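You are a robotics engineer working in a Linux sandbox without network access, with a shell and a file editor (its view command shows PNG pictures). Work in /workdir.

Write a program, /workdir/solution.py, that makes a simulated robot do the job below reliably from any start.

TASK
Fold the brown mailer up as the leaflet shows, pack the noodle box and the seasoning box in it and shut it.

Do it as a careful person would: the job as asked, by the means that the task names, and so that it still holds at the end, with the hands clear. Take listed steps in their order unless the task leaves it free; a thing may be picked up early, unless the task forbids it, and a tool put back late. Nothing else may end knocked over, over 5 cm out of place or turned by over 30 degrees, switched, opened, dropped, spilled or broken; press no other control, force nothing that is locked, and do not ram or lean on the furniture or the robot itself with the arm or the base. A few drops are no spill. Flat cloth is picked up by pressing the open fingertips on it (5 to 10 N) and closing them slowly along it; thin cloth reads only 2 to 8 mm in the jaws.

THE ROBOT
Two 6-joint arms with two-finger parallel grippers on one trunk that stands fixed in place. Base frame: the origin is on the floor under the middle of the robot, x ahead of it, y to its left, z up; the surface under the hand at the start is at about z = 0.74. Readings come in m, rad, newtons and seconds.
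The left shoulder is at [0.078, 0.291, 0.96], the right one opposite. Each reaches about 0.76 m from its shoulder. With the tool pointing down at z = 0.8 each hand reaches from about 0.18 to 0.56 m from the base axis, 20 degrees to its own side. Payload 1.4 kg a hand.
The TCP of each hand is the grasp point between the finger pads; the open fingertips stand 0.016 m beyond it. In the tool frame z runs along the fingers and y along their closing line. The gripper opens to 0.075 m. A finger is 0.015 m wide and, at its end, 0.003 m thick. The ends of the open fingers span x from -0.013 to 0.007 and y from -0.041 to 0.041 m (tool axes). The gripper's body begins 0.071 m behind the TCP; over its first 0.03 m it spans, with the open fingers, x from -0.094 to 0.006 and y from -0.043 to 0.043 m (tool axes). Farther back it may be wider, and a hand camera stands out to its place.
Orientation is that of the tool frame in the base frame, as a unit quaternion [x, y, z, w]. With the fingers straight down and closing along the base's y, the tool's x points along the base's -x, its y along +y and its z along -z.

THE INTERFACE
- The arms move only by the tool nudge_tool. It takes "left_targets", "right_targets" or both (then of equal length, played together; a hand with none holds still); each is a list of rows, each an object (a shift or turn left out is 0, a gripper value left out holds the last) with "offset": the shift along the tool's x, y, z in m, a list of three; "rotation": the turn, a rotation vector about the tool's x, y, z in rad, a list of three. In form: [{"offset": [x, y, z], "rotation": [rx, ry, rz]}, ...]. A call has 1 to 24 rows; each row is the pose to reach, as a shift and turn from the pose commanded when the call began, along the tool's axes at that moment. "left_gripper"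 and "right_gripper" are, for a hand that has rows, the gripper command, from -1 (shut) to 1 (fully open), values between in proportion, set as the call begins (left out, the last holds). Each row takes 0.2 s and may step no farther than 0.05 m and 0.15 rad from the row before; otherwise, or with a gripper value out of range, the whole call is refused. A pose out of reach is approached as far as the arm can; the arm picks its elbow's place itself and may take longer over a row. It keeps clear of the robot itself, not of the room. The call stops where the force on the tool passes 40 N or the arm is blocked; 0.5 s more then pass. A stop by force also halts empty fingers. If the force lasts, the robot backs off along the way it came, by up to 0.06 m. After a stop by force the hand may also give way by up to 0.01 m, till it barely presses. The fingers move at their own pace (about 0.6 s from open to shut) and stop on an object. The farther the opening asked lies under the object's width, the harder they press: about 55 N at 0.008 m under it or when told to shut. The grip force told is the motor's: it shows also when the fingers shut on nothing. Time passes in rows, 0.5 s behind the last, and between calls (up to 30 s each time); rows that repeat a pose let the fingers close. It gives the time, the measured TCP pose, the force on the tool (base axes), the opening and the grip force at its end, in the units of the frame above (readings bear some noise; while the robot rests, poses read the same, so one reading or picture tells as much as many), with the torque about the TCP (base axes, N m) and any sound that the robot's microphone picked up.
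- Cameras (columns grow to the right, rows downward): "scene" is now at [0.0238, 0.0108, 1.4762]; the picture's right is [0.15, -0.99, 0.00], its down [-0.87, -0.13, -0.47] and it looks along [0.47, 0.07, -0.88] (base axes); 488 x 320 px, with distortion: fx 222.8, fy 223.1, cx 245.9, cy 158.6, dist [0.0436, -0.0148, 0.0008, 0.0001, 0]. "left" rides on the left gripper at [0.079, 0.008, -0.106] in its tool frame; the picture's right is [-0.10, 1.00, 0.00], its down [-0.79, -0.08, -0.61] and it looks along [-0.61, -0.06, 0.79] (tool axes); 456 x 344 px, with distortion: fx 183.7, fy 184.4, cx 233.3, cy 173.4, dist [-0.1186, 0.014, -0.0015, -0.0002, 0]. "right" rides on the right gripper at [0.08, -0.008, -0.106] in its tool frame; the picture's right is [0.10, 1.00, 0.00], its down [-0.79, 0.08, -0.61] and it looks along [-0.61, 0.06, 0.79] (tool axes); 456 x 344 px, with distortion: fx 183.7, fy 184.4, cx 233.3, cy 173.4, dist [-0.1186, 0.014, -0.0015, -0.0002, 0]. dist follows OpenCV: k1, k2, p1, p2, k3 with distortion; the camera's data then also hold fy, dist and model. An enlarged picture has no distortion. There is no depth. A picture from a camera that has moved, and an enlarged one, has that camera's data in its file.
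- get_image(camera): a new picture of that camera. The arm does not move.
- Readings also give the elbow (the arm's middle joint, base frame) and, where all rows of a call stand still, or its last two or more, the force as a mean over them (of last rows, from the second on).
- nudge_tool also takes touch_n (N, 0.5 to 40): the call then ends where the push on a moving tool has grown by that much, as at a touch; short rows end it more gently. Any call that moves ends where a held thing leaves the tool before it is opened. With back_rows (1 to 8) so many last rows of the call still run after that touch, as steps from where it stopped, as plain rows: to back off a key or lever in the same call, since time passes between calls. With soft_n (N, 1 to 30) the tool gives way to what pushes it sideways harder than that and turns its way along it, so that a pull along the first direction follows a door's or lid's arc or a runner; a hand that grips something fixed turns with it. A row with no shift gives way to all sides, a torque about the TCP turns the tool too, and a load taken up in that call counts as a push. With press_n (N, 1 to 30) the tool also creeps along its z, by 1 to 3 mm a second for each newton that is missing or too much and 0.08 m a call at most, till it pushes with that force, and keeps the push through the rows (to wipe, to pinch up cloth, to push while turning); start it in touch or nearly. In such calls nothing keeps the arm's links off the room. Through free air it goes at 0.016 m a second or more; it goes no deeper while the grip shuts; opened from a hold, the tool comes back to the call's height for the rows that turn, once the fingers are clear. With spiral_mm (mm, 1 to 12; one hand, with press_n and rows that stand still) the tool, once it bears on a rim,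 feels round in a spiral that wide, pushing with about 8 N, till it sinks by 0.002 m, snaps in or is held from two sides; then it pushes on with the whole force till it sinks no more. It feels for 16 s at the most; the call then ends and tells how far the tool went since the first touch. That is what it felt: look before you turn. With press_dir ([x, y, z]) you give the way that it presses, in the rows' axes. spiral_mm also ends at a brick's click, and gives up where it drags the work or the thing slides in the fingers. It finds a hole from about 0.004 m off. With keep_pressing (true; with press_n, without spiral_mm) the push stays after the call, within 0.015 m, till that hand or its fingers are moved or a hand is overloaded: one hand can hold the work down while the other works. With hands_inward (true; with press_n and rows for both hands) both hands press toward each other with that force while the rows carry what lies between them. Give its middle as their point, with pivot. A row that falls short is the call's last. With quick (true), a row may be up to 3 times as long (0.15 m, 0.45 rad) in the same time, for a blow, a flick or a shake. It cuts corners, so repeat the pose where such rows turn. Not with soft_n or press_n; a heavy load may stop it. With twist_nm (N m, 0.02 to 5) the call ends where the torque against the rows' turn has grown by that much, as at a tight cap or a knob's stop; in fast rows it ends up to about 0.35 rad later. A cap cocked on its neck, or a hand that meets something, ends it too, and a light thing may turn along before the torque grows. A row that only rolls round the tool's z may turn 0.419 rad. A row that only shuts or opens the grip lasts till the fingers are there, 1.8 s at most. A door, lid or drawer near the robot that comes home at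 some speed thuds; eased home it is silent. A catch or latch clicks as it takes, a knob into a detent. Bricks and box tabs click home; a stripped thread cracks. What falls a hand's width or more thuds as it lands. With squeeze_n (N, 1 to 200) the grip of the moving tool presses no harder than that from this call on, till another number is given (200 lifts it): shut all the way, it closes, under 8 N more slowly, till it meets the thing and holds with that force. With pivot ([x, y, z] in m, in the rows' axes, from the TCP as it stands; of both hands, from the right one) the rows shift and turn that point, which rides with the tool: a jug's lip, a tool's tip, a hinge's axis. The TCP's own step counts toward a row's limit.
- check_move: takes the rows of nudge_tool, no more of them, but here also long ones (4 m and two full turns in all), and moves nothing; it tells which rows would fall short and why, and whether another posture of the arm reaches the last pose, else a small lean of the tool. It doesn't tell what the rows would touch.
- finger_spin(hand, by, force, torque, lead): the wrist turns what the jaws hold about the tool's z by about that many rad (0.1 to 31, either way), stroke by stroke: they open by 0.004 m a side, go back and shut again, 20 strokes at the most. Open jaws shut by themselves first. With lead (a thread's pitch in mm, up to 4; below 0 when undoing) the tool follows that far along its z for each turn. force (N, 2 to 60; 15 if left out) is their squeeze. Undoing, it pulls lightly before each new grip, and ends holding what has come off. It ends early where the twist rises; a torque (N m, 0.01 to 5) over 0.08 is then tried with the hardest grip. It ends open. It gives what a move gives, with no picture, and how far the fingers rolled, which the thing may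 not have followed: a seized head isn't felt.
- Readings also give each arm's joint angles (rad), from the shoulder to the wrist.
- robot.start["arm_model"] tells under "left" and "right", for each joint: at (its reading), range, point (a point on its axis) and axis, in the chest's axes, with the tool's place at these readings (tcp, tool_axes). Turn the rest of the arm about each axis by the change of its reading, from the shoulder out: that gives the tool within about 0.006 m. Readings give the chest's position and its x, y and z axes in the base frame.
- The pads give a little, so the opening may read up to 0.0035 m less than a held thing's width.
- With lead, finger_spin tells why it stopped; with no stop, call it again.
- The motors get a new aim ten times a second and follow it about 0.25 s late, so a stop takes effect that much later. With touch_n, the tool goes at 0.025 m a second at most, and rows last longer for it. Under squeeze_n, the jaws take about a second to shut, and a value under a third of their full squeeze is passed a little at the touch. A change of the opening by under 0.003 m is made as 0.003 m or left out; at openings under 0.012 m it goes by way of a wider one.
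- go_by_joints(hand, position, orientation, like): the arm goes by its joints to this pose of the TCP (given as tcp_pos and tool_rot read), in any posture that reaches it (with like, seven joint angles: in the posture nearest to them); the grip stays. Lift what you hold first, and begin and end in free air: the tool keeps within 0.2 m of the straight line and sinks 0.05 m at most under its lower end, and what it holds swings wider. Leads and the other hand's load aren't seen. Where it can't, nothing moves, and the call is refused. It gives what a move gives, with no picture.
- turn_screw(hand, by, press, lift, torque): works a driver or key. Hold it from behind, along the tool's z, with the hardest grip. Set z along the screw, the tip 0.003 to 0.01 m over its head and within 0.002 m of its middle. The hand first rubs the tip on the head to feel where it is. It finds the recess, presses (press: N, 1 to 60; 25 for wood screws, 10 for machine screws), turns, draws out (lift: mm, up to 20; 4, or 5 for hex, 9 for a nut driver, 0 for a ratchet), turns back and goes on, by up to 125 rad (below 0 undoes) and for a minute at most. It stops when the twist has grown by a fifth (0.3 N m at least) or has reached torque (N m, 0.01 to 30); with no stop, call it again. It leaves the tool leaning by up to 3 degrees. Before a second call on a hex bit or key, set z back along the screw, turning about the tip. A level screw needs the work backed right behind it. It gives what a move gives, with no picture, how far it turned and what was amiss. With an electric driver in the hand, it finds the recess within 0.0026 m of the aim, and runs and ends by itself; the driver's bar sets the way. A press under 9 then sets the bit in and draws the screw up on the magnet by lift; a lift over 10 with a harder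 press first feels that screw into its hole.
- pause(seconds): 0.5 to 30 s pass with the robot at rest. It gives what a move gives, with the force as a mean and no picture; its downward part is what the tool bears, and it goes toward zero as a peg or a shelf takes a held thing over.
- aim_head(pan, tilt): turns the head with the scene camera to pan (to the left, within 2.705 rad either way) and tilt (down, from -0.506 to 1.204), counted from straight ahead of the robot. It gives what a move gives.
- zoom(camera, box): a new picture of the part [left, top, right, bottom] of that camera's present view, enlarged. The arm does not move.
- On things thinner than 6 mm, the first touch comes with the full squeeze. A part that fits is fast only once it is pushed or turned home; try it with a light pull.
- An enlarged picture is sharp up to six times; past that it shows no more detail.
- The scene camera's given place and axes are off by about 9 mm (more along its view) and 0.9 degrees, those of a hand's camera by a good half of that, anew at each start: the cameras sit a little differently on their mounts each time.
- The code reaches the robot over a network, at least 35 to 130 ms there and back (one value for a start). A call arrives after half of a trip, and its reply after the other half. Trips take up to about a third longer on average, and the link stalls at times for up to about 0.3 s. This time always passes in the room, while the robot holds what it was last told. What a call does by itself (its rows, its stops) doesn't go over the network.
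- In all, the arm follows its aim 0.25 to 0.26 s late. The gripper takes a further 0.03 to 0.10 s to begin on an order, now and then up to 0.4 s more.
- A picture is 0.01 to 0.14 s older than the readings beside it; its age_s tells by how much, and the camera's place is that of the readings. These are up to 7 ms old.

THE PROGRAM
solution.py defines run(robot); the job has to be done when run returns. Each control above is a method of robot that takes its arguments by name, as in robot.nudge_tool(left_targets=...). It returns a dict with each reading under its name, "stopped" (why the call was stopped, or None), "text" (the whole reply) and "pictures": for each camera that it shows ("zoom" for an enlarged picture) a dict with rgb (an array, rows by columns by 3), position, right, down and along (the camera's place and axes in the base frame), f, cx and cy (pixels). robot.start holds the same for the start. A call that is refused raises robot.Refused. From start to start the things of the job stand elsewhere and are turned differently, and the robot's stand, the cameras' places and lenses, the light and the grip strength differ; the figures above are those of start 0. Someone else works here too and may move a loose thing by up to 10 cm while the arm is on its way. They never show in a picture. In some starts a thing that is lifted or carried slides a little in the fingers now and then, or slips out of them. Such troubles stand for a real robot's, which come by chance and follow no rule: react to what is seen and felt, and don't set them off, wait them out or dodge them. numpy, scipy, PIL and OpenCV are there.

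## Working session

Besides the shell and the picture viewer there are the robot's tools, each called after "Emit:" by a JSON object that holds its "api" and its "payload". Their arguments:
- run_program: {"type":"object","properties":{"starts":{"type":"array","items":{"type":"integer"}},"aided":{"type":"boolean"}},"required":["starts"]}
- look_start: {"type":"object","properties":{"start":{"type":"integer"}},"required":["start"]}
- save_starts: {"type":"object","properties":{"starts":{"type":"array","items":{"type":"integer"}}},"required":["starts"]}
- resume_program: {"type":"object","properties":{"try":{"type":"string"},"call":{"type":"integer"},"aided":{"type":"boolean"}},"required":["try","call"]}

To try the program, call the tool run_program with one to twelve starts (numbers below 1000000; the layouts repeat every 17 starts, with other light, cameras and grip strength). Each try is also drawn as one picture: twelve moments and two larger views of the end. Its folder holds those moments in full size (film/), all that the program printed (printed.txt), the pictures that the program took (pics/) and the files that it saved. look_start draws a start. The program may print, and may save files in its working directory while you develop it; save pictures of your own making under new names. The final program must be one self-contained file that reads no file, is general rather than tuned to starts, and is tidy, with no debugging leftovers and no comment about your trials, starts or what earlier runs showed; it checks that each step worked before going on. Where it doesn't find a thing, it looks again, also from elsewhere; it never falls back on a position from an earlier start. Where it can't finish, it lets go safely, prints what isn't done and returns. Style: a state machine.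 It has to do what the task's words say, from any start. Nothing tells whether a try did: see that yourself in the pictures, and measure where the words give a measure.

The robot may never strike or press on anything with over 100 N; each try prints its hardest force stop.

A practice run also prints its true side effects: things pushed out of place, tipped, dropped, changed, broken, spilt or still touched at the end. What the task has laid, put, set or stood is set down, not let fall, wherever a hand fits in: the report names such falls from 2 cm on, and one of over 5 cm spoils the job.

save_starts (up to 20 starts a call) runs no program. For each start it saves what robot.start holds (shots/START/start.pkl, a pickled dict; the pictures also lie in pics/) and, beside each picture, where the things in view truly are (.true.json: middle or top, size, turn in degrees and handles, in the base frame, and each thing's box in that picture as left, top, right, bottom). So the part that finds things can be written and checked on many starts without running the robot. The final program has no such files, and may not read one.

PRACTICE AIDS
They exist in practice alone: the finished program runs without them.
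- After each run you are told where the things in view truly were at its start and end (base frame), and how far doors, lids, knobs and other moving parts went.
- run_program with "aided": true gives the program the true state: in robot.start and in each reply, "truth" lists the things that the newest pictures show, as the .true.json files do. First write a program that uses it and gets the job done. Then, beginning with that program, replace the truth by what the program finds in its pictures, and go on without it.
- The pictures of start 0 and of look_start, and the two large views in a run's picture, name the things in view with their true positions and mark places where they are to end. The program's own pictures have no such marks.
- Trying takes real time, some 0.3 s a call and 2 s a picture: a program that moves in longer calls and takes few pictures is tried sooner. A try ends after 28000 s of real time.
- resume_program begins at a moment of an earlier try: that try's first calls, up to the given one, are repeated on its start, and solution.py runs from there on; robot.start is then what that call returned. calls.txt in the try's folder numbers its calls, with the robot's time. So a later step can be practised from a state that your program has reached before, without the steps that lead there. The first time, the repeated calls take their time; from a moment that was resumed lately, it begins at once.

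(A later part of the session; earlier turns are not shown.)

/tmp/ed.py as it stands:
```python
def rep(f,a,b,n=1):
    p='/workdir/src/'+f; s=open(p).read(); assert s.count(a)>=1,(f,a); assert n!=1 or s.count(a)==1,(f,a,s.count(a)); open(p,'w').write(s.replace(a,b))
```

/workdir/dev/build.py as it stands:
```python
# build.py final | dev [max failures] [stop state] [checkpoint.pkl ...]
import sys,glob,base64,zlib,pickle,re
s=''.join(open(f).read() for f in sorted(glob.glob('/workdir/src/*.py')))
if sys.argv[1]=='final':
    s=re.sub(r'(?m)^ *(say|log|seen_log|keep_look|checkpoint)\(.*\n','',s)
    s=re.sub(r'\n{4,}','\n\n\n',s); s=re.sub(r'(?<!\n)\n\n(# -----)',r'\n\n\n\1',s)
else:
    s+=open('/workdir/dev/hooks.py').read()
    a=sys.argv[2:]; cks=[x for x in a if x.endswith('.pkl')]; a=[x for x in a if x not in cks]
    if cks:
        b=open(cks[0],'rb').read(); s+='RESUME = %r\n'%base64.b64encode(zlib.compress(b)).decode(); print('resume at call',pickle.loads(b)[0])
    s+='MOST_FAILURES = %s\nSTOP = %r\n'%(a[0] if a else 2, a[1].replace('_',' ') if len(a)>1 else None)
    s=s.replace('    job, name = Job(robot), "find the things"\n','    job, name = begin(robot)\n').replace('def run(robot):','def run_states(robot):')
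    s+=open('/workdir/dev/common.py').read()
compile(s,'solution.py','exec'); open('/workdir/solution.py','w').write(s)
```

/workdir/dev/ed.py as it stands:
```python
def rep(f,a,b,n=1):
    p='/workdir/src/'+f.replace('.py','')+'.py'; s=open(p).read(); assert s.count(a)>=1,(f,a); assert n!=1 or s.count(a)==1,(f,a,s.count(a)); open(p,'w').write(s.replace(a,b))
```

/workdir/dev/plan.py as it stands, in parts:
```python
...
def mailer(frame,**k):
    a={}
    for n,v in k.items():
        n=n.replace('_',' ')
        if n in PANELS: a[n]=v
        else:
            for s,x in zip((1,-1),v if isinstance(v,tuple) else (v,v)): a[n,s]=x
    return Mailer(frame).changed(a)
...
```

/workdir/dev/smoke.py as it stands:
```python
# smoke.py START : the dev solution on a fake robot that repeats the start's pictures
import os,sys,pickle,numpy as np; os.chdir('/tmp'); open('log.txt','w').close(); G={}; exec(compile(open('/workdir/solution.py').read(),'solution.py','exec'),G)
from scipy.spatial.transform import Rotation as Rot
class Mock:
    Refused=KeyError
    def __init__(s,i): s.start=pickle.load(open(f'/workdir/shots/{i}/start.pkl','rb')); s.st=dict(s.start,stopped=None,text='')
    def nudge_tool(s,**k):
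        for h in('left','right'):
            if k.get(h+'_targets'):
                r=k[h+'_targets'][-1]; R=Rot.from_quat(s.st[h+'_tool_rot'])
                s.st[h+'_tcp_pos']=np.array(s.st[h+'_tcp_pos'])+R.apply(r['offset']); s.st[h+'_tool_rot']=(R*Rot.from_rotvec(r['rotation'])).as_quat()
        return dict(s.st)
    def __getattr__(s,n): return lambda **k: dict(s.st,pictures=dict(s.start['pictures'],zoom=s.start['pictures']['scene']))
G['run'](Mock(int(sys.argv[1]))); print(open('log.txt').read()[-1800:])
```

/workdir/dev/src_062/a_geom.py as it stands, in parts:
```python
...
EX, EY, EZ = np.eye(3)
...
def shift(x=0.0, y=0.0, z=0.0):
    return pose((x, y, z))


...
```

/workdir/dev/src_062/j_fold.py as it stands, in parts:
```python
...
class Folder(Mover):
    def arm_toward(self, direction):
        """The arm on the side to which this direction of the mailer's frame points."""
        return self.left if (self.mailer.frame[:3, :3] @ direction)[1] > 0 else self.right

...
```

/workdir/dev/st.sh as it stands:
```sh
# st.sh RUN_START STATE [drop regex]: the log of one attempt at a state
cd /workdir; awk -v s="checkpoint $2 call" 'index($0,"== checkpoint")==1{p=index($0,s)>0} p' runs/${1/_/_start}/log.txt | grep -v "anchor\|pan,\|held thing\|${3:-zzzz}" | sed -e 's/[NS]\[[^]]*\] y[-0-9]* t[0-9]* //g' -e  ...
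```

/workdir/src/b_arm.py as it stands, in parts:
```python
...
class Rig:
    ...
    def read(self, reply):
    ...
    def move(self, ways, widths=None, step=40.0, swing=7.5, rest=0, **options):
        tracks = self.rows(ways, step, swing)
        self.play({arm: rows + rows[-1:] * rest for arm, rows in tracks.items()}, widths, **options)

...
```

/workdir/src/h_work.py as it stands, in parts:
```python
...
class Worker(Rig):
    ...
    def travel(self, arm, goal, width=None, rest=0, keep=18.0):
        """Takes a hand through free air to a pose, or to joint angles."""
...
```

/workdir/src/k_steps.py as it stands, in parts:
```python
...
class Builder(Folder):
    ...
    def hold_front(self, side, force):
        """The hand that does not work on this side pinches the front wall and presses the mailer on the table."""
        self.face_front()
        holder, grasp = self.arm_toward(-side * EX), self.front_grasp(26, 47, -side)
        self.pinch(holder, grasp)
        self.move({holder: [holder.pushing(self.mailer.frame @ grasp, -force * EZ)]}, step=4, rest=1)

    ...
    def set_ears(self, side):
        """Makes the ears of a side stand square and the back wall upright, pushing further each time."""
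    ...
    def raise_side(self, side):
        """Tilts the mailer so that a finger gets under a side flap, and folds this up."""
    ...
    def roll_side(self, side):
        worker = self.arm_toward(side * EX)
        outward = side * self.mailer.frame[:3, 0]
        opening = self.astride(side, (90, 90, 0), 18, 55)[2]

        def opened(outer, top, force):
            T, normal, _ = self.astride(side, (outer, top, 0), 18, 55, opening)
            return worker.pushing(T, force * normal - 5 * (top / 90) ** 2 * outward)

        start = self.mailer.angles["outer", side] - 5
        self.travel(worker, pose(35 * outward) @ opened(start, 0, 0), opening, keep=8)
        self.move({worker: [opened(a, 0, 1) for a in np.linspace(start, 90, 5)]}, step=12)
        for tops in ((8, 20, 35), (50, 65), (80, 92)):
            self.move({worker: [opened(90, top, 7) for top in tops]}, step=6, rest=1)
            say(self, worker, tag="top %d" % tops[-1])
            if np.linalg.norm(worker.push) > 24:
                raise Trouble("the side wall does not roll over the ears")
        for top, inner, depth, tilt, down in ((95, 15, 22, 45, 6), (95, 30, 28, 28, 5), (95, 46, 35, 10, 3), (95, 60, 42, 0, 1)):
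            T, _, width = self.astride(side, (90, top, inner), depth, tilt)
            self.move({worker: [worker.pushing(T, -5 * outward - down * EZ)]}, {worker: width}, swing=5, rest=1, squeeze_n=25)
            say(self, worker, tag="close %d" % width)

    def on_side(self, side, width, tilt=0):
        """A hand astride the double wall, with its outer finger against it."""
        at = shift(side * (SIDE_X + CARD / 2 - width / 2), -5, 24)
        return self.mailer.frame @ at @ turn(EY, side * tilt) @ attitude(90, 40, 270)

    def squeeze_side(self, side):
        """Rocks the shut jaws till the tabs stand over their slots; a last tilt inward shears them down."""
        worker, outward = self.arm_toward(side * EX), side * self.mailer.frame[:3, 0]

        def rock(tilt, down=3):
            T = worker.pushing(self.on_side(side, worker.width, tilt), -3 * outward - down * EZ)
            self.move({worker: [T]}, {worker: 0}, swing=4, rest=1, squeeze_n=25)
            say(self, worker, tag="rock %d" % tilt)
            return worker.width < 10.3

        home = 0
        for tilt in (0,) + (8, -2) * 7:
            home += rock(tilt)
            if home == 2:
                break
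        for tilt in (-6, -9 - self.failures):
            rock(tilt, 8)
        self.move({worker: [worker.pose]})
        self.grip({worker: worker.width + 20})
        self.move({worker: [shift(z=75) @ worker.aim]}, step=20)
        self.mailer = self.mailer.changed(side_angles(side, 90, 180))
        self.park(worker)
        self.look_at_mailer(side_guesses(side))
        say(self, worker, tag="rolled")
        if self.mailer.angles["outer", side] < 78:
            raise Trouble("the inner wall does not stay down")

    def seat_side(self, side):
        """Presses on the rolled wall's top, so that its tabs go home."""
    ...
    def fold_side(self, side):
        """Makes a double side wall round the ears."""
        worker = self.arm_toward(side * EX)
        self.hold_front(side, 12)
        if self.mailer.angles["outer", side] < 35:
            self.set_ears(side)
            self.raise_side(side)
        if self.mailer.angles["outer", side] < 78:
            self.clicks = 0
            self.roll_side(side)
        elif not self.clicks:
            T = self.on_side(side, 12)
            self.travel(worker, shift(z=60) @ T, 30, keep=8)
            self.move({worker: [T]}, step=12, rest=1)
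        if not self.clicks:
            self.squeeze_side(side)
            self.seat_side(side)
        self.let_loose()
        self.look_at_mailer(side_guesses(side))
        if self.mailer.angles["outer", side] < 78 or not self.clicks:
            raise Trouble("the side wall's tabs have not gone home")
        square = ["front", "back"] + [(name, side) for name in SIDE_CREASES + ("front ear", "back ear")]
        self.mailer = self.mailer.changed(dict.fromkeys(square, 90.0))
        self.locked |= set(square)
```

```bash
cd /workdir && python3 dev/build.py dev 4 && timeout 300 python3 dev/smoke.py 0 2>&1 | tail -5; cat src/d_body.py; cat dev/mc_slide.py; ls runs/062_start122/*.pkl runs/062_start133/*.pkl
```

```text
   look#80 0.76 n206  
   look#81 0.76 n206  
** Not done: calibrate the cameras, make room, slide the blank, calibrate the arms, lift the edges, fold the back wall, fold the front wall, fold the right ears, fold the left ears, fold the right side, fold the left side, pack the noodle box, pack the seasoning box, fold the right wing, fold the left wing, shut the lid
== end cpu 10


# ---------------------------------------------------------------- the robot's shape

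class Solid:
    """A convex body, with points on its skin."""

    def __init__(self, corners):
        self.corners = np.array(corners, float)
        hull = ConvexHull(self.corners)
        self.planes = np.unique(hull.equations.round(3), axis=0)
        self.centre = (self.corners.min(0) + self.corners.max(0)) / 2
        self.radius = np.linalg.norm(self.corners - self.centre, axis=1).max()
        shares = np.array([(i, j, 3 - i - j) for i in range(4) for j in range(4 - i)]) / 3
        skin = (shares @ self.corners[hull.simplices]).reshape(-1, 3)
        self.skin = np.unique(skin.round(1), axis=0)

    def distance(self, T, points):
        """A lower bound of the distance of points from the body at the pose T."""
        local = (points - T[:3, 3]) @ T[:3, :3]
        far = np.linalg.norm(local - self.centre, axis=1) - self.radius
        near = far < 40
        if near.any():
            far[near] = (local[near] @ self.planes[:, :3].T + self.planes[:, 3]).max(1)
        return far.min()


def block(xs, ys, zs):
    return [(x, y, z) for x in xs for y in ys for z in zs]


def drum(a, b, radius):
    a, b = vec(*a), vec(*b)
    ring = np.linalg.svd((b - a)[None])[2][1:]
    return [end + radius * vec(cos(t), sin(t)) @ ring for end in (a, b) for t in np.arange(22.5, 360, 45)]


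def finger(s):
    end, waist = block((-9, 6), (0, 3 * s), (0,)), block((-33, 6), (0, 6 * s), (-25,))
    return Solid(end + waist), Solid(waist + block((-94, 6), (0, 27 * s), (-83,)))


FINGERS = {s: finger(s) for s in (1, -1)}
CAMERA_PART = Solid(block((63, 97), (-22, 22), (-139, -105)) + block((0,), (-8, 8), (-125, -100)))
HAND_PARTS = [Solid(block((-94, 6), (-48, 48), (-117, -83))), Solid(drum((-44, 0, -117), (-44, 0, -205), 32)),
              CAMERA_PART]
WRIST_PARTS = [Solid(block((20, 85), (-32, 32), (-106, -20))), Solid(drum((0, -38, 0), (0, 38, 0), 36))]
FOREARM_PART = Solid(drum((0, 0, 45), (245, 0, 60), 44))
UPPER_PART = Solid(drum((0, 0, 0), (0, 0, 290), 52))


def hand_solids(T, width):
    fingers = [(part, T @ shift(y=s * width / 2)) for s in FINGERS for part in FINGERS[s]]
    return fingers + [(part, T) for part in HAND_PARTS]


def arm_solids(arm, q, width):
    """The arm's parts and their poses: the fingers first, the upper arm last."""
    upper, fore, wrist, tip = (arm.base_error() @ T for T in arm.links(q + arm.errors[:6]))
    return (hand_solids(tip, width) + [(part, tip) for part in arm.load] + [(part, wrist) for part in WRIST_PARTS]
            + [(FOREARM_PART, fore), (UPPER_PART, upper)])


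TRUNK = [Solid(block((-200, 155), (-420, 420), (865, 895))), Solid(drum((-20, 0, 890), (-20, 0, 1500), 60))]


def card_points(panel, spacing=9.0):
    low, high = panel.outline.min(0), panel.outline.max(0)
    inside = np.array([(x, y) for x in np.arange(low[0] + 4, high[0], spacing)
                       for y in np.arange(low[1] + 4, high[1], spacing)])
    flat = np.vstack([inside[panel.outside(inside) < 0], panel.outline, panel.points[:, :2]])
    return np.insert(flat, 2, CARD / 2, 1)


CARD_POINTS = {name: card_points(panel) for name, panel in PANELS.items()}


def mailer_points(mailer, but=()):
    frames = mailer.frames()
    return np.vstack([apply(frames[n], CARD_POINTS[n]) for n in NAMES if n not in but])


class Room:
    """What an arm has to keep clear of: the table, the leaflet, the trunk and loose points."""

    def __init__(self, points, far_limit, other_solids=()):
        self.far_limit = far_limit
        self.points = np.vstack([np.zeros((1, 3))] + list(points))
        self.other = list(other_solids)
        self.other_skin = np.vstack([np.zeros((1, 3))] + [apply(T, solid.skin) for solid, T in self.other])

    def gap(self, solids):
        """The least distance between an arm's solids and the room; the robot's own parts count as nearer."""
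        skin, poses = np.vstack([apply(T, solid.skin) for solid, T in solids]), dict(solids)
        folded = UPPER_PART.distance(poses[UPPER_PART], apply(poses[CAMERA_PART], CAMERA_PART.skin))
        gaps = [skin[:, 2].min() - TABLE, self.far_limit - skin[:, 0].max(), 2 * (folded - 25)]
        gaps += [solid.distance(T, self.points) for solid, T in solids]
        gaps += [solid.distance(T, self.other_skin) - 5 for solid, T in solids]
        gaps += [solid.distance(T, skin) - 5 for solid, T in self.other]
        free = np.vstack([apply(T, solid.corners) for solid, T in solids if solid is not UPPER_PART])
        return min(gaps + [part.distance(np.eye(4), free) for part in TRUNK])


def plan_way(arm, start, goal, width, room, keep=18.0):
    """Joint angles to pass on a free way from start to goal, or None."""
    def gap(q):
        return room.gap(arm_solids(arm, q, width))

    def reach(a, b):
        return float(abs(b - a) @ (500, 550, 450, 280, 200, 110))

    ends = [(q, gap(q)) for q in (start, goal)]

    def free(a, b):
        t = 0.0
        while t < 1:
            q = a + (b - a) * t
            spare = gap(q) - min([keep] + [g - 2 + 0.12 * reach(q, end) for end, g in ends])
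            if spare < 0:
                return False
            t += max(15, 1.5 * spare) / max(reach(a, b), 1)
        return True

    def lifted(q, by):
        T = arm.true_pose(q)
        for share in (0.0, 0.15, 0.3):
            moved, margin = arm.solve(pose(by + share * (arm.base - T[:3, 3]) * (1, 1, 0)) @ T)
            if margin > 0.03:
                return moved
        return q

    def drawn_back(q, by):
        moved, margin = arm.solve(arm.true_pose(q) @ shift(z=-by))
        return moved if margin > 0.03 else q

    def ways():
        yield []
        for back in (0, 60):
            for height in (50, 110, 190, 270):
                first, last = drawn_back(start, back), drawn_back(goal, back)
                a, b = lifted(first, height * EZ), lifted(last, height * EZ)
                yield from ([first, a], [b, last], [first, a, b, last])
        chance = np.random.default_rng(0)
        for k in range(150):
            a, b = (lifted(q, chance.uniform((-90, -130, 0), (50, 130, 220))) for q in (start, goal))
            middle = np.clip((a + b) / 2 + chance.normal(0, 0.35, 6), JOINT_LOW + 0.05, JOINT_HIGH - 0.05)
            yield [a, middle, b] if k % 2 and arm.solve(arm.true_pose(middle))[1] > 0.05 else [a, b]

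    for way in ways():
        stops = [start] + [q for q in way if q is not start and q is not goal] + [goal]
        if all(free(a, b) for a, b in zip(stops, stops[1:])):
            return stops[1:]
    return plan_way(arm, start, goal, width, room, 5.0) if keep > 5 else None
# Monte Carlo of the slide planner from the checkpoints of a run
exec(open('/workdir/dev/load.py').read())
rng=np.random.default_rng(int(sys.argv[2]) if len(sys.argv)>2 else 0)
for f in sorted(glob.glob('/workdir/runs/%s_start*/ck_slide_blank*.pkl'%sys.argv[1])):
    w=loadck(f); w.__class__=Job
    for a in w.arms: a.joints=a.aimed=PARKED.copy(); a.load=[]
    f0=w.mailer.frame; out=[]
    for k in range(int(sys.argv[3]) if len(sys.argv)>3 else 2):
        T=f0 if k==0 else placed(*(f0[:2,3]+rng.uniform(-70,70,2)),yaw_of(f0)+rng.uniform(-20,20))
        w.mailer=w.mailer.changed(frame=T); res='slow'
        for n in range(9):
            if (vec(*apart(w.mailer.frame,w.work_place()))<(15,5)).all(): res=str(n); break
            try: ways,reached=w.stroke(w.blank_way(1.25))
            except Trouble as t: res='FAIL(%s y%.0f)'%(w.mailer.frame[:2,3].round(),yaw_of(w.mailer.frame)); break
            N=between(w.mailer.frame,reached,rng.uniform(0.65,0.9))
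            w.mailer=w.mailer.changed(frame=placed(*(N[:2,3]+rng.normal(0,4,2)),yaw_of(N)+rng.normal(0,6 if len(ways)==1 else 1.5)))
        out.append(res)
    print(f[-32:],f0[:2,3].round(),'%.0f'%yaw_of(f0),w.near_edge,out,flush=True)
runs/062_start122/ck_calibrate_cameras.pkl
runs/062_start122/ck_find_things.pkl
runs/062_start122/ck_make_room.pkl
runs/062_start122/ck_make_room1.pkl
runs/062_start122/ck_make_room2.pkl
runs/062_start122/looks.pkl
runs/062_start133/ck_calibrate_arms.pkl
runs/062_start133/ck_calibrate_cameras.pkl
runs/062_start133/ck_find_things.pkl
runs/062_start133/ck_fold_back_wall.pkl
runs/062_start133/ck_fold_front_wall.pkl
runs/062_start133/ck_fold_left_ears.pkl
runs/062_start133/ck_fold_left_ears1.pkl
runs/062_start133/ck_fold_left_ears2.pkl
runs/062_start133/ck_fold_left_side.pkl
runs/062_start133/ck_fold_left_wing.pkl
runs/062_start133/ck_fold_right_ears.pkl
runs/062_start133/ck_fold_right_side.pkl
runs/062_start133/ck_fold_right_wing.pkl
runs/062_start133/ck_lift_edges.pkl
runs/062_start133/ck_make_room.pkl
runs/062_start133/ck_pack_noodle_box.pkl
runs/062_start133/ck_pack_seasoning_box.pkl
runs/062_start133/ck_shut_lid.pkl
runs/062_start133/ck_shut_lid1.pkl
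runs/062_start133/ck_shut_lid2.pkl
runs/062_start133/ck_slide_blank.pkl
runs/062_start133/looks.pkl
runs/062_start133/rec.pkl
```

```bash
cd /workdir && cat src/b_arm.py src/j_fold.py
```

```text
# ---------------------------------------------------------------- arms

JOINT_LOW = vec(-2.58, -1.535, 0.035, -1.535, 0.035, -2.059)
JOINT_HIGH = vec(3.01, 2.059, 3.054, 1.535, 3.106, 2.059)
JOINT_STIFFNESS = vec(270, 330, 230, 19, 17.5, 14)
JOINT_FLEX = vec(0.0006, 0.0006, 0.0006, 0.009, 0.009, 0.009)
JOINT_FRICTION = vec(0.7, 2.2, 1.6, 0.18, 0.14, 0.14)
UPPER_ARM, FOREARM, WRIST_LINK = 264.0, vec(245, 0, 60), 74.0
WRIST_TO_TIP = vec(44, 0, 182.3)
TIP_TO_TCP = shift(z=-16)
FINGERS_DOWN = np.diag([-1.0, 1.0, -1.0])
FULL_WIDTH = 75.0
CALL_ROWS = 24
WORK_CENTRE = shift(370, 0, 780)


def about_x(a):
    c, s = np.cos(a), np.sin(a)
    return np.array([[1, 0, 0], [0, c, -s], [0, s, c]])


def about_y(a):
    c, s = np.cos(a), np.sin(a)
    return np.array([[c, 0, s], [0, 1, 0], [-s, 0, c]])


def about_z(a):
    c, s = np.cos(a), np.sin(a)
    return np.array([[c, -s, 0], [s, c, 0], [0, 0, 1]])


class Arm:
    """Kinematics of one arm, as its motors read and as it truly stands.

    `errors` holds the offsets of the six joints, of the arm's base and of the hand's camera.
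    """

    def __init__(self, name):
        self.name = name
        self.side = 1.0 if name == "left" else -1.0
        self.base = vec(60, 300 * self.side, 960)
        self.errors = np.zeros(18)
        self.joints = self.posture = self.aimed = self.force = self.width = None
        self.mount = self.ends = self.taken_at = None
        self.load = []
        self.adrift = False

    def links(self, q):
        """Frames of the upper arm, the forearm, the wrist link and the hand."""
        s = self.side
        swing = about_z(-s * q[0])
        upper = pose(self.base + 20 * swing[:, 0], swing @ about_y(q[1]))
        fore = pose(apply(upper, UPPER_ARM * EZ), swing @ about_y(q[1] + q[2] - np.pi / 2))
        wrist = pose(apply(fore, FOREARM), swing @ about_y(q[1] + q[2] + q[3] - np.pi))
        R = wrist[:3, :3] @ about_x(s * (q[4] - np.pi / 2)) @ about_z(s * q[5]) @ FINGERS_DOWN
        return upper, fore, wrist, pose(apply(wrist, -WRIST_LINK * EZ) + R @ WRIST_TO_TIP, R)

    def forward(self, q):
        return self.links(q)[3]

    def backward(self, T):
        """Joint angles for a pose, and by how much the arm could stretch further (mm)."""
        s, R = self.side, T[:3, :3]
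        w = T[:3, 3] - R @ WRIST_TO_TIP - self.base
        azimuth = np.arctan2(w[1], w[0])
        M = about_z(-azimuth) @ R @ FINGERS_DOWN
        pitch = np.arctan2(M[0, 2], M[2, 2])
        lean = np.arcsin(np.clip(-M[1, 2], -1, 1))
        roll = np.arctan2(M[1, 0], M[1, 1])
        x = np.hypot(w[0], w[1]) - 20 + WRIST_LINK * np.sin(pitch)
        z = w[2] + WRIST_LINK * np.cos(pitch)
        a, b, d = UPPER_ARM, np.hypot(FOREARM[0], FOREARM[2]), np.hypot(x, z)
        bend = np.arccos(np.clip((d * d - a * a - b * b) / (2 * a * b), -1, 1))
        q1 = np.arctan2(x, z) - np.arctan2(b * np.sin(bend), a + b * np.cos(bend))
        q2 = bend + np.arctan2(FOREARM[2], FOREARM[0])
        q3 = (pitch - q1 - q2) % (2 * np.pi) - np.pi
        return vec(-s * azimuth, q1, q2, q3, s * lean + np.pi / 2, s * roll), a + b - d

    def base_error(self, errors=None):
        errors = self.errors if errors is None else errors
        return WORK_CENTRE @ twist(errors[6:12]) @ inverse(WORK_CENTRE)

    def true_pose(self, q, errors=None):
        errors = self.errors if errors is None else errors
        return self.base_error(errors) @ self.forward(q + errors[:6])

    def camera_pose(self, q, errors=None):
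        errors = self.errors if errors is None else errors
        return self.true_pose(q, errors) @ self.mount @ twist(errors[12:])

    def solve(self, T):
        """Joint readings at which the hand truly has the pose T, and their margin (rad)."""
        q, spare = self.backward(inverse(self.base_error()) @ T)
        q = q - self.errors[:6]
        return q, min((q - JOINT_LOW).min(), (JOINT_HIGH - q).min(), spare / 200)

    def margin(self, poses):
        return min(self.solve(T)[1] for T in poses)

    def bridge(self, start, goal):
        """Rows of joint angles on the straight line after `start`, as few as the limit on a row allows."""
        count = 1
        while True:
            rows = list(np.linspace(start, goal, count + 1))
            poses = [self.forward(q) for q in rows]
            worst = (np.array([apart(A, B) for A, B in zip(poses, poses[1:])]) / (44, 8)).max()
            if worst <= 1:
                return rows[1:]
            count = max(count + 1, int(count * worst))

    def levers(self, q):
        """The torque (N m) on each joint for each newton at the fingers' end."""
        here = self.true_pose(q)[:3, 3]
        return np.array([self.true_pose(q + d)[:3, 3] - here for d in 1e-3 * np.eye(6)])

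    def pushing(self, T, force):
        """The pose to command so that the soft arm stands at T while it pushes with this force (N)."""
        q = self.solve(T)[0]
        return self.true_pose(q + self.levers(q) @ force * (1 / JOINT_STIFFNESS + JOINT_FLEX))

    @property
    def push(self):
        """The force with which the fingers' end pushes, as told by how far the joints give."""
        torques = JOINT_STIFFNESS * (self.aimed - self.joints) / JOINT_FRICTION
        return np.linalg.lstsq(self.levers(self.joints) / JOINT_FRICTION[:, None], torques, rcond=None)[0]

    @property
    def pose(self):
        return self.true_pose(self.joints - JOINT_FLEX * JOINT_STIFFNESS * (self.aimed - self.joints))

    @property
    def aim(self):
        return self.true_pose(self.aimed)


def evened(tracks):
    """The same lists, the shorter ones filled up with their last entry."""
    count = max(len(rows) for rows in tracks.values())
    return {arm: (list(rows) + [rows[-1]] * count)[:count] for arm, rows in tracks.items()}


class Rig:
    """The robot's controls, in true poses."""

    def __init__(self, robot):
        self.robot = robot
        self.left, self.right = self.arms = Arm("left"), Arm("right")
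        self.clicks = 0
        self.read(robot.start)
        self.settle(self.arms)

    def settle(self, arms):
        """After a stop, as at the start, these arms are told to be about where they are."""
        for arm in arms:
            arm.aimed, arm.adrift = arm.joints, True

    def anchor(self, arm):
        """Names the arm's aim outright, so that later steps count from a known command again."""
        T = arm.forward(arm.aimed) @ TIP_TO_TCP
        log("anchor", arm.name, np.degrees(arm.aimed - arm.joints))
        self.read(self.robot.go_by_joints(hand=arm.name, position=(T[:3, 3] / 1000).tolist(), like=arm.posture,
                                          orientation=Rotation.from_matrix(T[:3, :3]).as_quat().tolist()))
        log("      ", arm.name, np.degrees(arm.aimed - arm.joints), self.robot.last["text"][-200:].split("\n")[-1])
        arm.adrift = False

    def other(self, arm):
        return self.right if arm is self.left else self.left

    def read(self, reply):
        for arm in self.arms:
            R = Rotation.from_quat(reply[arm.name + "_tool_rot"]).as_matrix()
            tcp = pose(1000 * np.asarray(reply[arm.name + "_tcp_pos"]), R)
            arm.joints = arm.backward(tcp @ inverse(TIP_TO_TCP))[0]
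            arm.posture = [float(angle) for angle in reply[arm.name + "_joint angles"]]
            arm.force = np.asarray(reply[arm.name + "_contact_force"], float)
            arm.width = 1000 * reply[arm.name + "_gripper_width"]
        self.clicks += "".join(re.findall(r"heard:.*", reply["text"])).count("click")
        return reply

    def play(self, tracks, widths=None, **options):
        """Runs rows of joint angles ({arm: rows}) to their end.

        A stop lets both arms go slack. They are taken on again if only card has sprung from the fingers,
        and once if a hand that holds still has been jolted.
        """
        tracks, jolts = evened(tracks), 0
        still = [arm.name for arm in self.arms if arm not in tracks]
        while any(tracks.values()):
            call = dict(options)
            for arm, rows in tracks.items():
                origin = inverse(arm.forward(arm.aimed) @ TIP_TO_TCP)
                steps = [untwist(origin @ arm.forward(q) @ TIP_TO_TCP) for q in rows[:CALL_ROWS]]
                call[arm.name + "_targets"] = [
                    {"offset": (x[:3] / 1000).tolist(), "rotation": x[3:].tolist()} for x in steps]
                if widths and arm in widths:
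                    call[arm.name + "_gripper"] = float(np.clip(2 * widths[arm] / FULL_WIDTH - 1, -1, 1))
            reply = self.read(self.robot.nudge_tool(**call))
            stop = re.search(r"row (\d+) \((\w+) hand\).*(left the tool|passed its limit)", reply["stopped"] or "")
            jolted = bool(stop) and stop[3] == "passed its limit"
            jolts += jolted
            if stop and not any(arm.load for arm in self.arms) and (not jolted or stop[2] in still and jolts == 1):
                rest = {arm: tracks.get(arm, [arm.aimed] * CALL_ROWS)[int(stop[1]) - 1:] for arm in self.arms}
                self.settle(self.arms)
                back = evened({arm: arm.bridge(arm.aimed, rows[0]) for arm, rows in rest.items()})
                tracks = evened({arm: back[arm] + rows[1:] * (arm in tracks) for arm, rows in rest.items()})
            elif reply["stopped"]:
                self.settle(self.arms)
                raise Trouble("a move was cut short: " + reply["stopped"])
            elif "short by" in reply["text"]:
                log("short", [(arm.name, np.degrees(arm.joints), np.degrees([arm.aimed] + rows[:CALL_ROWS]).round().tolist()) for arm, rows in tracks.items()])
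                self.settle(tracks)
                raise OutOfReach("an arm falls short of its way")
            else:
                for arm, rows in tracks.items():
                    arm.aimed, tracks[arm] = rows[:CALL_ROWS][-1], rows[CALL_ROWS:]

    def rows(self, ways, step=40.0, swing=7.5):
        """Joint rows along straight lines through the poses in {arm: poses}, played together."""
        count = max(len(way) for way in ways.values())
        ways = {arm: [arm.aim] + way for arm, way in evened(ways).items()}
        tracks = {arm: [] for arm in ways}
        for i in range(count):
            gaps = np.array([apart(way[i], way[i + 1]) for way in ways.values()])
            n = max(1, int(np.ceil((gaps / (step, swing)).max())))
            for arm, way in ways.items():
                for k in range(1, n + 1):
                    q, margin = arm.solve(between(way[i], way[i + 1], k / n))
                    if margin < 0:
                        raise Trouble("a pose lies out of the %s arm's reach" % arm.name)
                    tracks[arm].append(q)
        return tracks

    def move(self, ways, widths=None, step=40.0, swing=7.5, rest=0, **options):
        tracks = self.rows(ways, step, swing)
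        self.play({arm: rows + rows[-1:] * rest for arm, rows in tracks.items()}, widths, **options)

    def steer(self, arm, way, lead=(0, 0, 0), **options):
        """Goes through (pose, force) pairs and makes up for what the soft arm falls short of the last.

        `lead` is added to the commands; it is returned as it has grown.
        """
        lead = vec(*lead)
        self.move({arm: [pose(lead) @ arm.pushing(T, force) for T, force in way]}, rest=1, **options)
        for _ in range(2):
            miss = way[-1][0][:3, 3] - arm.pose[:3, 3]
            if np.linalg.norm(miss) < 2 or np.linalg.norm(arm.push) > 16:
                break
            lead += 0.8 * miss.clip(-8, 8)
            self.move({arm: [pose(lead) @ arm.pushing(*way[-1])]}, rest=1)
        return lead

    def sweep(self, arm, way, width=None, rest=0):
        """Goes through these joint angles on straight lines of the joints."""
        rows = [q for a, b in zip([arm.aimed] + way, way) for q in arm.bridge(a, b)]
        self.play({arm: rows + rows[-1:] * rest}, None if width is None else {arm: width})

    def grip(self, widths, rows=3, **options):
        self.play({arm: [arm.aimed] * rows for arm in widths}, widths, **options)



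# ---------------------------------------------------------------- folding

FINGER_END = np.array(block((-9, 6), (-3, 3), (0,)), float)
PEEL_WIDTH = 30.0


def set_angle(folded):
    """The angle to which a crease springs back after it has been held at this fold."""
    return 0.64 * folded - 7


def attitude(azimuth, lean, camera, side=1):
    """A hand that leans from the vertical to point toward an azimuth, with its camera toward another.

    The azimuths count from the mailer's x axis, or from its mirror image if `side` is -1.
    """
    pointing = vec(side * cos(azimuth) * sin(lean), sin(azimuth) * sin(lean), -cos(lean))
    return hand((0, 0, 0), pointing, vec(side * cos(camera), sin(camera), 0))


def schedule(side, *keys):
    """The attitude for each angle of a crease, from keys (angle, azimuth, lean, camera)."""
    angles, *columns = zip(*keys)
    return lambda angle: attitude(*(np.interp(angle, angles, c) for c in columns), side)


def ramp(*keys):
    """The function that runs straight through these keys (argument, value)."""
    return lambda x: np.interp(x, *zip(*keys))


def touching(point, direction, turned):
    """Pose of a shut hand whose fingers' end meets a face at this point, going in this direction."""
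    R = pose(R=turned[:3, :3])
    return pose(point - direction * (apply(R, FINGER_END) @ direction).max()) @ R


class Folder(Mover):

    def arm_toward(self, direction):
        """The arm on the side to which this direction of the mailer's frame points."""
        return self.left if (self.mailer.frame[:3, :3] @ direction)[1] > 0 else self.right

    def hold_down(self, arm, spot, force, *attitudes):
        """Pins the mailer with shut fingertips on a spot that lies flat, and rolls the hand through these attitudes."""
        pinnings = [touching(vec(*spot, CARD), -EZ, turned) for turned in attitudes]
        self.approach(arm, self.mailer.frame @ pinnings[0] @ shift(z=-45), 0)
        self.holder, way = arm, [self.mailer.frame @ T for T in pinnings]
        self.move({arm: [way[0] @ shift(z=-8), way[0]] + [arm.pushing(shift(z=-2) @ T, -force * EZ) for T in way]},
                  step=10, swing=4, rest=1)
        say(self, arm, tag="hold")
        if abs(arm.pose[2, 3] - way[-1][2, 3]) > 7 or arm.push[2] > -force / 2:
            raise Trouble("the %s hand does not bear on the card" % arm.name)
        self.fit_mailer()

    def pinch(self, arm, grasp, opening=26.0):
        """Takes an upright panel between the fingers; `grasp` is the hand's pose in the mailer's frame."""
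        self.approach(arm, self.mailer.frame @ grasp @ shift(z=-55), opening)
        self.holder, T = arm, self.mailer.frame @ grasp
        self.move({arm: [T @ shift(z=-45), T]}, step=15, rest=1)
        self.grip({arm: 0}, squeeze_n=200)
        say(self, arm, tag="pinch %.1f" % arm.width)
        if not 1 < arm.width < 7:
            raise Trouble("the %s hand has not got hold of the wall" % arm.name)

    def let_go(self, arm):
        """Lifts fingertips off the card that they pin."""
        T = shift(z=14) @ arm.pose
        self.move({arm: [arm.pose, T]}, step=7, rest=1)
        self.move({arm: [T @ shift(z=-45)]})
        say(self, arm, tag="let go")

    def slip_under(self, arm, T, outward):
        """Brings shut fingertips down beside a raised edge and slides them to the pose T under it, off the table."""
        T = shift(z=max(0, TABLE + 8 - T[2, 3])) @ T
        self.travel(arm, pose(32 * outward + 25 * EZ) @ T, 0)
        self.move({arm: [pose(30 * outward + 4 * EZ) @ T]}, step=12, rest=1)
        say(self, arm, tag="beside %.1f" % (T[2, 3] - TABLE + 4))
        sunk = np.clip(T[2, 3] + 4 - arm.pose[2, 3], 0, 8)
        self.move({arm: [pose(22 * outward + sunk * EZ) @ T, pose(sunk * EZ) @ T]}, step=8)
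        say(self, arm, tag="under")

    def peel(self, arm, edge, inward, length, force, camera):
        """Bends a flat panel up by the friction of a finger that presses on its free edge.

        `inward` is the azimuth from the edge to the crease, `force` what it takes to break the crease.
        """
        frame = self.mailer.frame
        turned, edge = pose(R=frame[:3, :3]) @ attitude(inward, 4, camera), apply(frame, (*edge, 0))
        inward = frame[:3, :3] @ vec(cos(inward), sin(inward), 0)
        radial = 2.7 * force

        def finger_at(along, height):
            return pose(edge + (along + PEEL_WIDTH / 2) * inward + (height + 1) * EZ) @ turned

        self.travel(arm, finger_at(-14, 35), PEEL_WIDTH)
        self.move({arm: [finger_at(-14, 8), arm.pushing(finger_at(-14, -3), -5 * EZ),
                         arm.pushing(finger_at(-2, -3), (radial + 1) * inward - 4 * EZ)]},
                  step=8, rest=1, squeeze_n=200)
        say(self, arm, tag="edge")
        way = []
        for a in range(5, 61, 5):
            across = force * min(1, a / 20)
            push = (radial * cos(a) + across * sin(a)) * inward + (across * cos(a) - radial * sin(a)) * EZ
            way.append(arm.pushing(finger_at(length * (1 - cos(a)) - 2, length * sin(a)), push))
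        self.move({arm: way}, step=9, rest=1)
        say(self, arm, tag="peeled")
        top = length * sin(60)
        self.move({arm: [finger_at(length / 2, top + 2), finger_at(-12, top + 8), finger_at(-20, top + 28)]}, step=12)

    def bearing(self, angles, panel, spot, turned):
        """Pose of a shut hand that bears on a spot of a panel's outer face when the mailer is folded so."""
        frame = self.mailer.changed(angles).frames()[panel]
        return touching(apply(frame, (*spot, 0)), frame[:3, 2], self.mailer.frame @ turned), frame[:3, 2]

    def bend(self, arm, hinge, spot, turned, start, goal, seconds=10.0, effort=None, give=None):
        """Pushes a panel round its crease, lets the fold set and leaves the panel as it springs back.

        At each angle, `turned` gives the hand's attitude, `effort` its force and `give` how the parent panel yields.
        """
        effort = effort or ramp((start, 0), (start + 30, 2))

        def at(angle):
            angles = {hinge: angle, **({PANELS[hinge].parent: give(angle)} if give else {})}
            return self.bearing(angles, hinge, spot, turned(angle))

        brisk = min(goal, 130)
        stages = [np.linspace(start, brisk, int((brisk - start) / 9) + 2)]
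        stages += [[angle] for angle in np.linspace(brisk, goal, int(np.ceil((goal - brisk) / 4)) + 1)[1:]]
        for angles in stages:
            self.move({arm: [arm.pushing(at(a)[0], effort(a) * at(a)[1]) for a in angles]}, step=12, rest=1)
        T, normal = at(goal)
        for _ in range(3):
            short = (T[:3, 3] - arm.pose[:3, 3]) @ normal
            say(self, arm, tag="bend %s %.0f short %.1f" % (hinge, goal, short))
            if short < 1.0 or arm.push @ normal > 18:
                break
            self.move({arm: [pose(min(short, 4) * normal) @ arm.aim]}, rest=1)
        self.read(self.robot.pause(seconds=seconds))
        say(self, arm, tag="held")
        self.move({arm: [at(a)[0] for a in np.linspace(goal, set_angle(goal) - 16, 7)]}, step=15)
        self.mailer = self.mailer.changed({hinge: set_angle(goal)})
        if hinge in ("front", "back"):
            self.mailer = self.mailer.changed({(hinge + " ear", side): 2 * (139 - goal) for side in (1, -1)})
```

```bash
cd /workdir && sed -i 's/blank_way(1.25)/blank_way()/' dev/mc_slide.py && (timeout 280 python3 dev/dry.py runs/062_start133/ck_fold_left_ears.pkl 2>&1 | tail -20) & 
cd /workdir && (timeout 280 python3 dev/dry.py runs/062_start122/ck_make_room1.pkl 2>&1 | tail -12 > /tmp/d2.txt); wait; cat /tmp/d2.txt
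```

```text
    [0, 0] 0s margin 9.00  gap 999 
fold the left ears    [32, 202] 2s margin 0.28 l:fold_ear gap 19 l:fold_ear
fold the right side** Trouble in 'fold the right side': the side wall's tabs have not gone home
['fold_side:1914']
    [61, 402] 1s margin 0.08 l:let_loose gap 16 r:slip_under
fold the right side** Trouble in 'fold the right side': the side wall's tabs have not gone home
['fold_side:1914']
    [78, 531] 2s margin 0.08 l:let_loose gap 30 l:let_loose
fold the right side** Trouble in 'fold the right side': the side wall's tabs have not gone home
['fold_side:1914']
    [95, 660] 2s margin 0.08 l:let_loose gap 30 l:let_loose
fold the right side** Trouble in 'fold the right side': the side wall's tabs have not gone home
['fold_side:1914']
** Not done: fold the right side, fold the left side, pack the noodle box, pack the seasoning box, fold the right wing, fold the left wing, shut the lid
    [112, 789] 2s margin 0.08 l:let_loose gap 30 l:let_loose

    ~~~~~~~~~~^^^^^
  File "solution.py", line 2217, in <lambda>
    "calibrate the arms": State(lambda job: job.learn_errors(9), "lift the edges"),
                                            ~~~~~~~~~~~~~~~~^^^
  File "solution.py", line 1217, in learn_errors
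    first = Fit(self.mailer, [picture], UNCALIBRATED)
  File "solution.py", line 794, in __init__
    edges = Edges(mailer, picture)
  File "solution.py", line 725, in __init__
    frames, eye = mailer.frames(), picture.eye[:3, 3]
                                   ^^^^^^^^^^^
AttributeError: 'NoneType' object has no attribute 'eye'
```

```bash
cd /workdir && python3 - <<'E'
exec(open('/workdir/dev/ed.py').read())
rep('k_steps','''        worker = self.arm_toward(side * EX)
        self.hold_front(side, 12)
        if self.mailer.angles["outer", side] < 35:
            self.set_ears(side)
            self.raise_side(side)
        if self.mailer.angles["outer", side] < 78:
            self.clicks = 0
            self.roll_side(side)
        elif not self.clicks:
            T = self.on_side(side, 12)
            self.travel(worker, shift(z=60) @ T, 30, keep=8)
            self.move({worker: [T]}, step=12, rest=1)
        if not self.clicks:
            self.squeeze_side(side)
            self.seat_side(side)
''','''        self.hold_front(side, 12)
        if self.mailer.angles["outer", side] < 35:
            self.set_ears(side)
            self.raise_side(side)
        rolled = self.mailer.angles["outer", side] >= 78
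        self.clicks *= rolled
        if not self.clicks:
            (self.regrasp_side if rolled else self.roll_side)(side)
            self.squeeze_side(side)
            self.seat_side(side)
''')
rep('k_steps','''    def squeeze_side(self, side):''','''    def regrasp_side(self, side):
        worker, T = self.arm_toward(side * EX), self.on_side(side, 16)
        self.travel(worker, shift(z=60) @ T, 34, keep=8)
        self.move({worker: [T]}, step=12, rest=1)

    def squeeze_side(self, side):''')
E
python3 dev/build.py dev 4; (timeout 280 python3 dev/dry.py runs/062_start133/ck_fold_left_ears.pkl 2>&1 | tail -20); bash dev/st.sh 062_103 fold_right_side | cut -c1-200 | head -60
```

```text
fold the right side    [77, 517] 27s margin 0.05 r:seat_side gap 10 r:seat_side
fold the left side    [122, 825] 9s margin 0.28 l:raise_side gap 10 l:seat_side
pack the noodle box    [136, 917] 1s margin 0.07 l:put_in gap 0 l:put_in
pack the seasoning box    [150, 1009] 3s margin 0.03 r:put_in gap 12 r:take_box
fold the right wing    [167, 1154] 2s margin 0.28 l:let_loose gap 30 l:let_loose
fold the left wing    [184, 1300] 2s margin 0.28 l:fold_wing gap 30 l:fold_wing
shut the lid** Trouble in 'shut the lid': the left arm finds no free way
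['block_back:2073', 'approach:1187', 'travel:1068']
    [194, 1442] 34s margin 0.21 r:fold_flap gap 24 r:fold_flap
shut the lid** Trouble in 'shut the lid': the left arm finds no free way
['block_back:2073', 'approach:1187', 'travel:1068']
    [195, 1443] 31s margin 0.64 r:<lambda> gap 38 r:<lambda>
shut the lid** Trouble in 'shut the lid': the left arm finds no free way
['block_back:2073', 'approach:1187', 'travel:1068']
    [196, 1444] 31s margin 0.64 r:<lambda> gap 38 r:<lambda>
shut the lid** Trouble in 'shut the lid': the left arm finds no free way
['block_back:2073', 'approach:1187', 'travel:1068']
** Not done: shut the lid
    [197, 1445] 30s margin 0.64 r:<lambda> gap 38 r:<lambda>

== checkpoint fold_right_side call 364 t 771 M[367, 9] y-90 
 look#365 0.94 n323 off[9 -2] 0.3 
 look#367 0.96 n259 off[9 -2] 0.3 
#369 pinch 2.6 l [-27.9 -62.4 41.1] P[3 1 -5] w3 M[366, 9] y-90 Lfe=95 Rbe=93 Rfe=96
 look#371 0.94 n229 off[9 -2] 0.4 B=89/88 Rfe=96/96 Rbe=94/93
#373 tilted l [-34.9 -59.7 46.3] P[2 -0 1] w3 M[366, 12, 749] y-89 t5 Lfe=95 Lo=5 Rfe=96
#375 beside 12.0 r [241.2 -37.6 12.1] P[-2 0 -1] w0 M[366, 12, 749] y-89 t5 Lfe=95 Lo=5 Rfe=96
#376 under r [210.3 -40.5 5.4] P[1 1 2] w0 M[366, 12, 749] y-89 t5 Lfe=95 Lo=5 Rfe=96
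#378 raised r [123.1 -40.8 56.1] P[-4 2 -6] w0 M[366, 10] y-89 Lfe=95 Rbe=93 Rfe=96 Ro=65
#379 bend ('outer', 1) 96 short 0.9 r [96.7 -38.6 50.8] P[-2 0 0] w0 M[366, 10] y-89 Lfe=95 Rbe=93 Rfe=96
#380 held r [96.8 -38.5 50.5] P[-2 0 1] w0 M[366, 10] y-89 Lfe=95 Rbe=93 Rfe=96
 look#384 0.95 n232 off[9 -2] 0.1 Ro=48/50 Rt=2/0 Ri=1/1
#387 top 35 r [96.7 -14.6 68.2] P[-1 0 -2] w44 M[366, 9] y-89 Lfe=95 Rbe=94 Rfe=96 Ri=12 Rt=26
#388 top 65 r [87.5 -14.2 58.2] P[0 0 -3] w44 M[366, 9] y-89 Lfe=95 Rbe=94 Rfe=96 Ri=12 Rt=57
#389 top 92 r [86.5 -14 44.3] P[-4 1 -5] w44 M[366, 9] y-89 Lfe=95 Rbe=94 Rfe=96 Ri=10
#390 close 41 r [84 -12.9 41.8] P[-6 2 -7] w42 M[366, 9] y-89 Lfe=95 Rbe=94 Rfe=96 Ri=13 Rt=99
#392 close 37 r [82.8 -13.3 37 ] P[-3 -0 -2] w36 M[366, 9] y-89 Lfe=95 Rbe=94 Rfe=95 Ri=32 Rt=99
#394 close 33 r [82.9 -14.8 33.5] P[-4 3 -3] w32 M[366, 9] y-89 Lfe=95 Rfe=94 Ri=44 Rt=99
#396 close 29 r [83.8 -14.7 28.9] P[-5 8 -11] w30 M[366, 9] y-89 Lfe=95 Ri=52 Rt=99
#397 rock 0 r [86.9 -12.3 27.1] P[-5 10 -18] w23 M[366, 9] y-89 Lfe=95 Ri=62 Rt=97
#398 rock 8 r [90.2 -10.5 25.9] P[-9 15 -29] w21 M[366, 9] y-89 Lfe=95 Ri=66 Rt=96
#399 rock -2 r [86.8 -10.9 25.3] P[-1 1 -1] w22 M[366, 9] y-89 Lfe=95 Ri=73
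#400 rock 8 r [92.7 -9.6 25.2] P[-8 12 -23] w15 M[366, 9] y-89 Lfe=95 Ri=94 Rt=76
#401 rock -2 r [90 -10.7 24.6] P[-1 -1 1] w16 M[367, 9] y-89 Lfe=95 Ri=98 Rt=73
#402 rock 8 r [94.5 -9.2 24.6] P[-8 14 -27] w12 M[367, 9] y-89 Lfe=95 Ri=108 Rt=70
#403 rock -2 r [93.7 -10.1 23.5] P[-2 1 -2] w9 M[367, 9] y-89 Lfe=95 Ri=109 Rt=72
#404 rock 8 r [95.8 -8.9 24 ] P[-7 12 -23] w12 M[367, 8] y-89 Lfe=95 Ri=110 Rt=69
#405 rock -2 r [95.1 -10.6 23.3] P[-2 -1 2] w9 M[367, 8] y-89 B=87 Lfe=95 Ri=109 Rt=71
 look#411 0.91 n217 off[9 -1] -0.3 Rfe=94/90 Rbe=93/90 Ro=89/90 Rt=88/69 Ri=90/109
#411 rolled r [615 -206.7 231.5] P[-1 0 4] w29 M[366, 7] y-89 B=87 Lfe=95 Ri=109 Rt=69
#415 seat 10 [-1.1 1.2 12.4] r [91.8 -2.4 66.6] P[1 2 -13] w0 M[366, 7] y-89 B=87 Lfe=95 Ri=108 Rt=70
#416 seat 22 [-4.5 0.9 24.5] r [95.5 -1.8 65.6] P[1 0 -25] w0 M[366, 7] y-89 B=87 Lfe=95 Ri=108 Rt=70
#418 let go r [90.3 -23.1 115.3] P[2 -4 5] w0 M[366, 7] y-89 B=87 Lfe=95 Ri=108 Rt=70
 look#426 0.93 n314 off[8 -1] -0.3 Rfe=94/90 Rbe=93/90 Ro=89/90 Rt=86/70 Ri=90/108
** Trouble in 'fold the right side': the side wall's tabs have not gone home
 look#427 0.94 n318 off[9 -1] -0.2 B=88/87 Rfe=94/90 Rbe=93/90 Ro=89/90 Rt=84/70 Ri=90/108
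 look#428 0.94 n319 off[9 -1] -0.2 B=88/87 Rfe=94/90 Rbe=93/90 Ro=89/90 Rt=82/70 Ri=90/108
```

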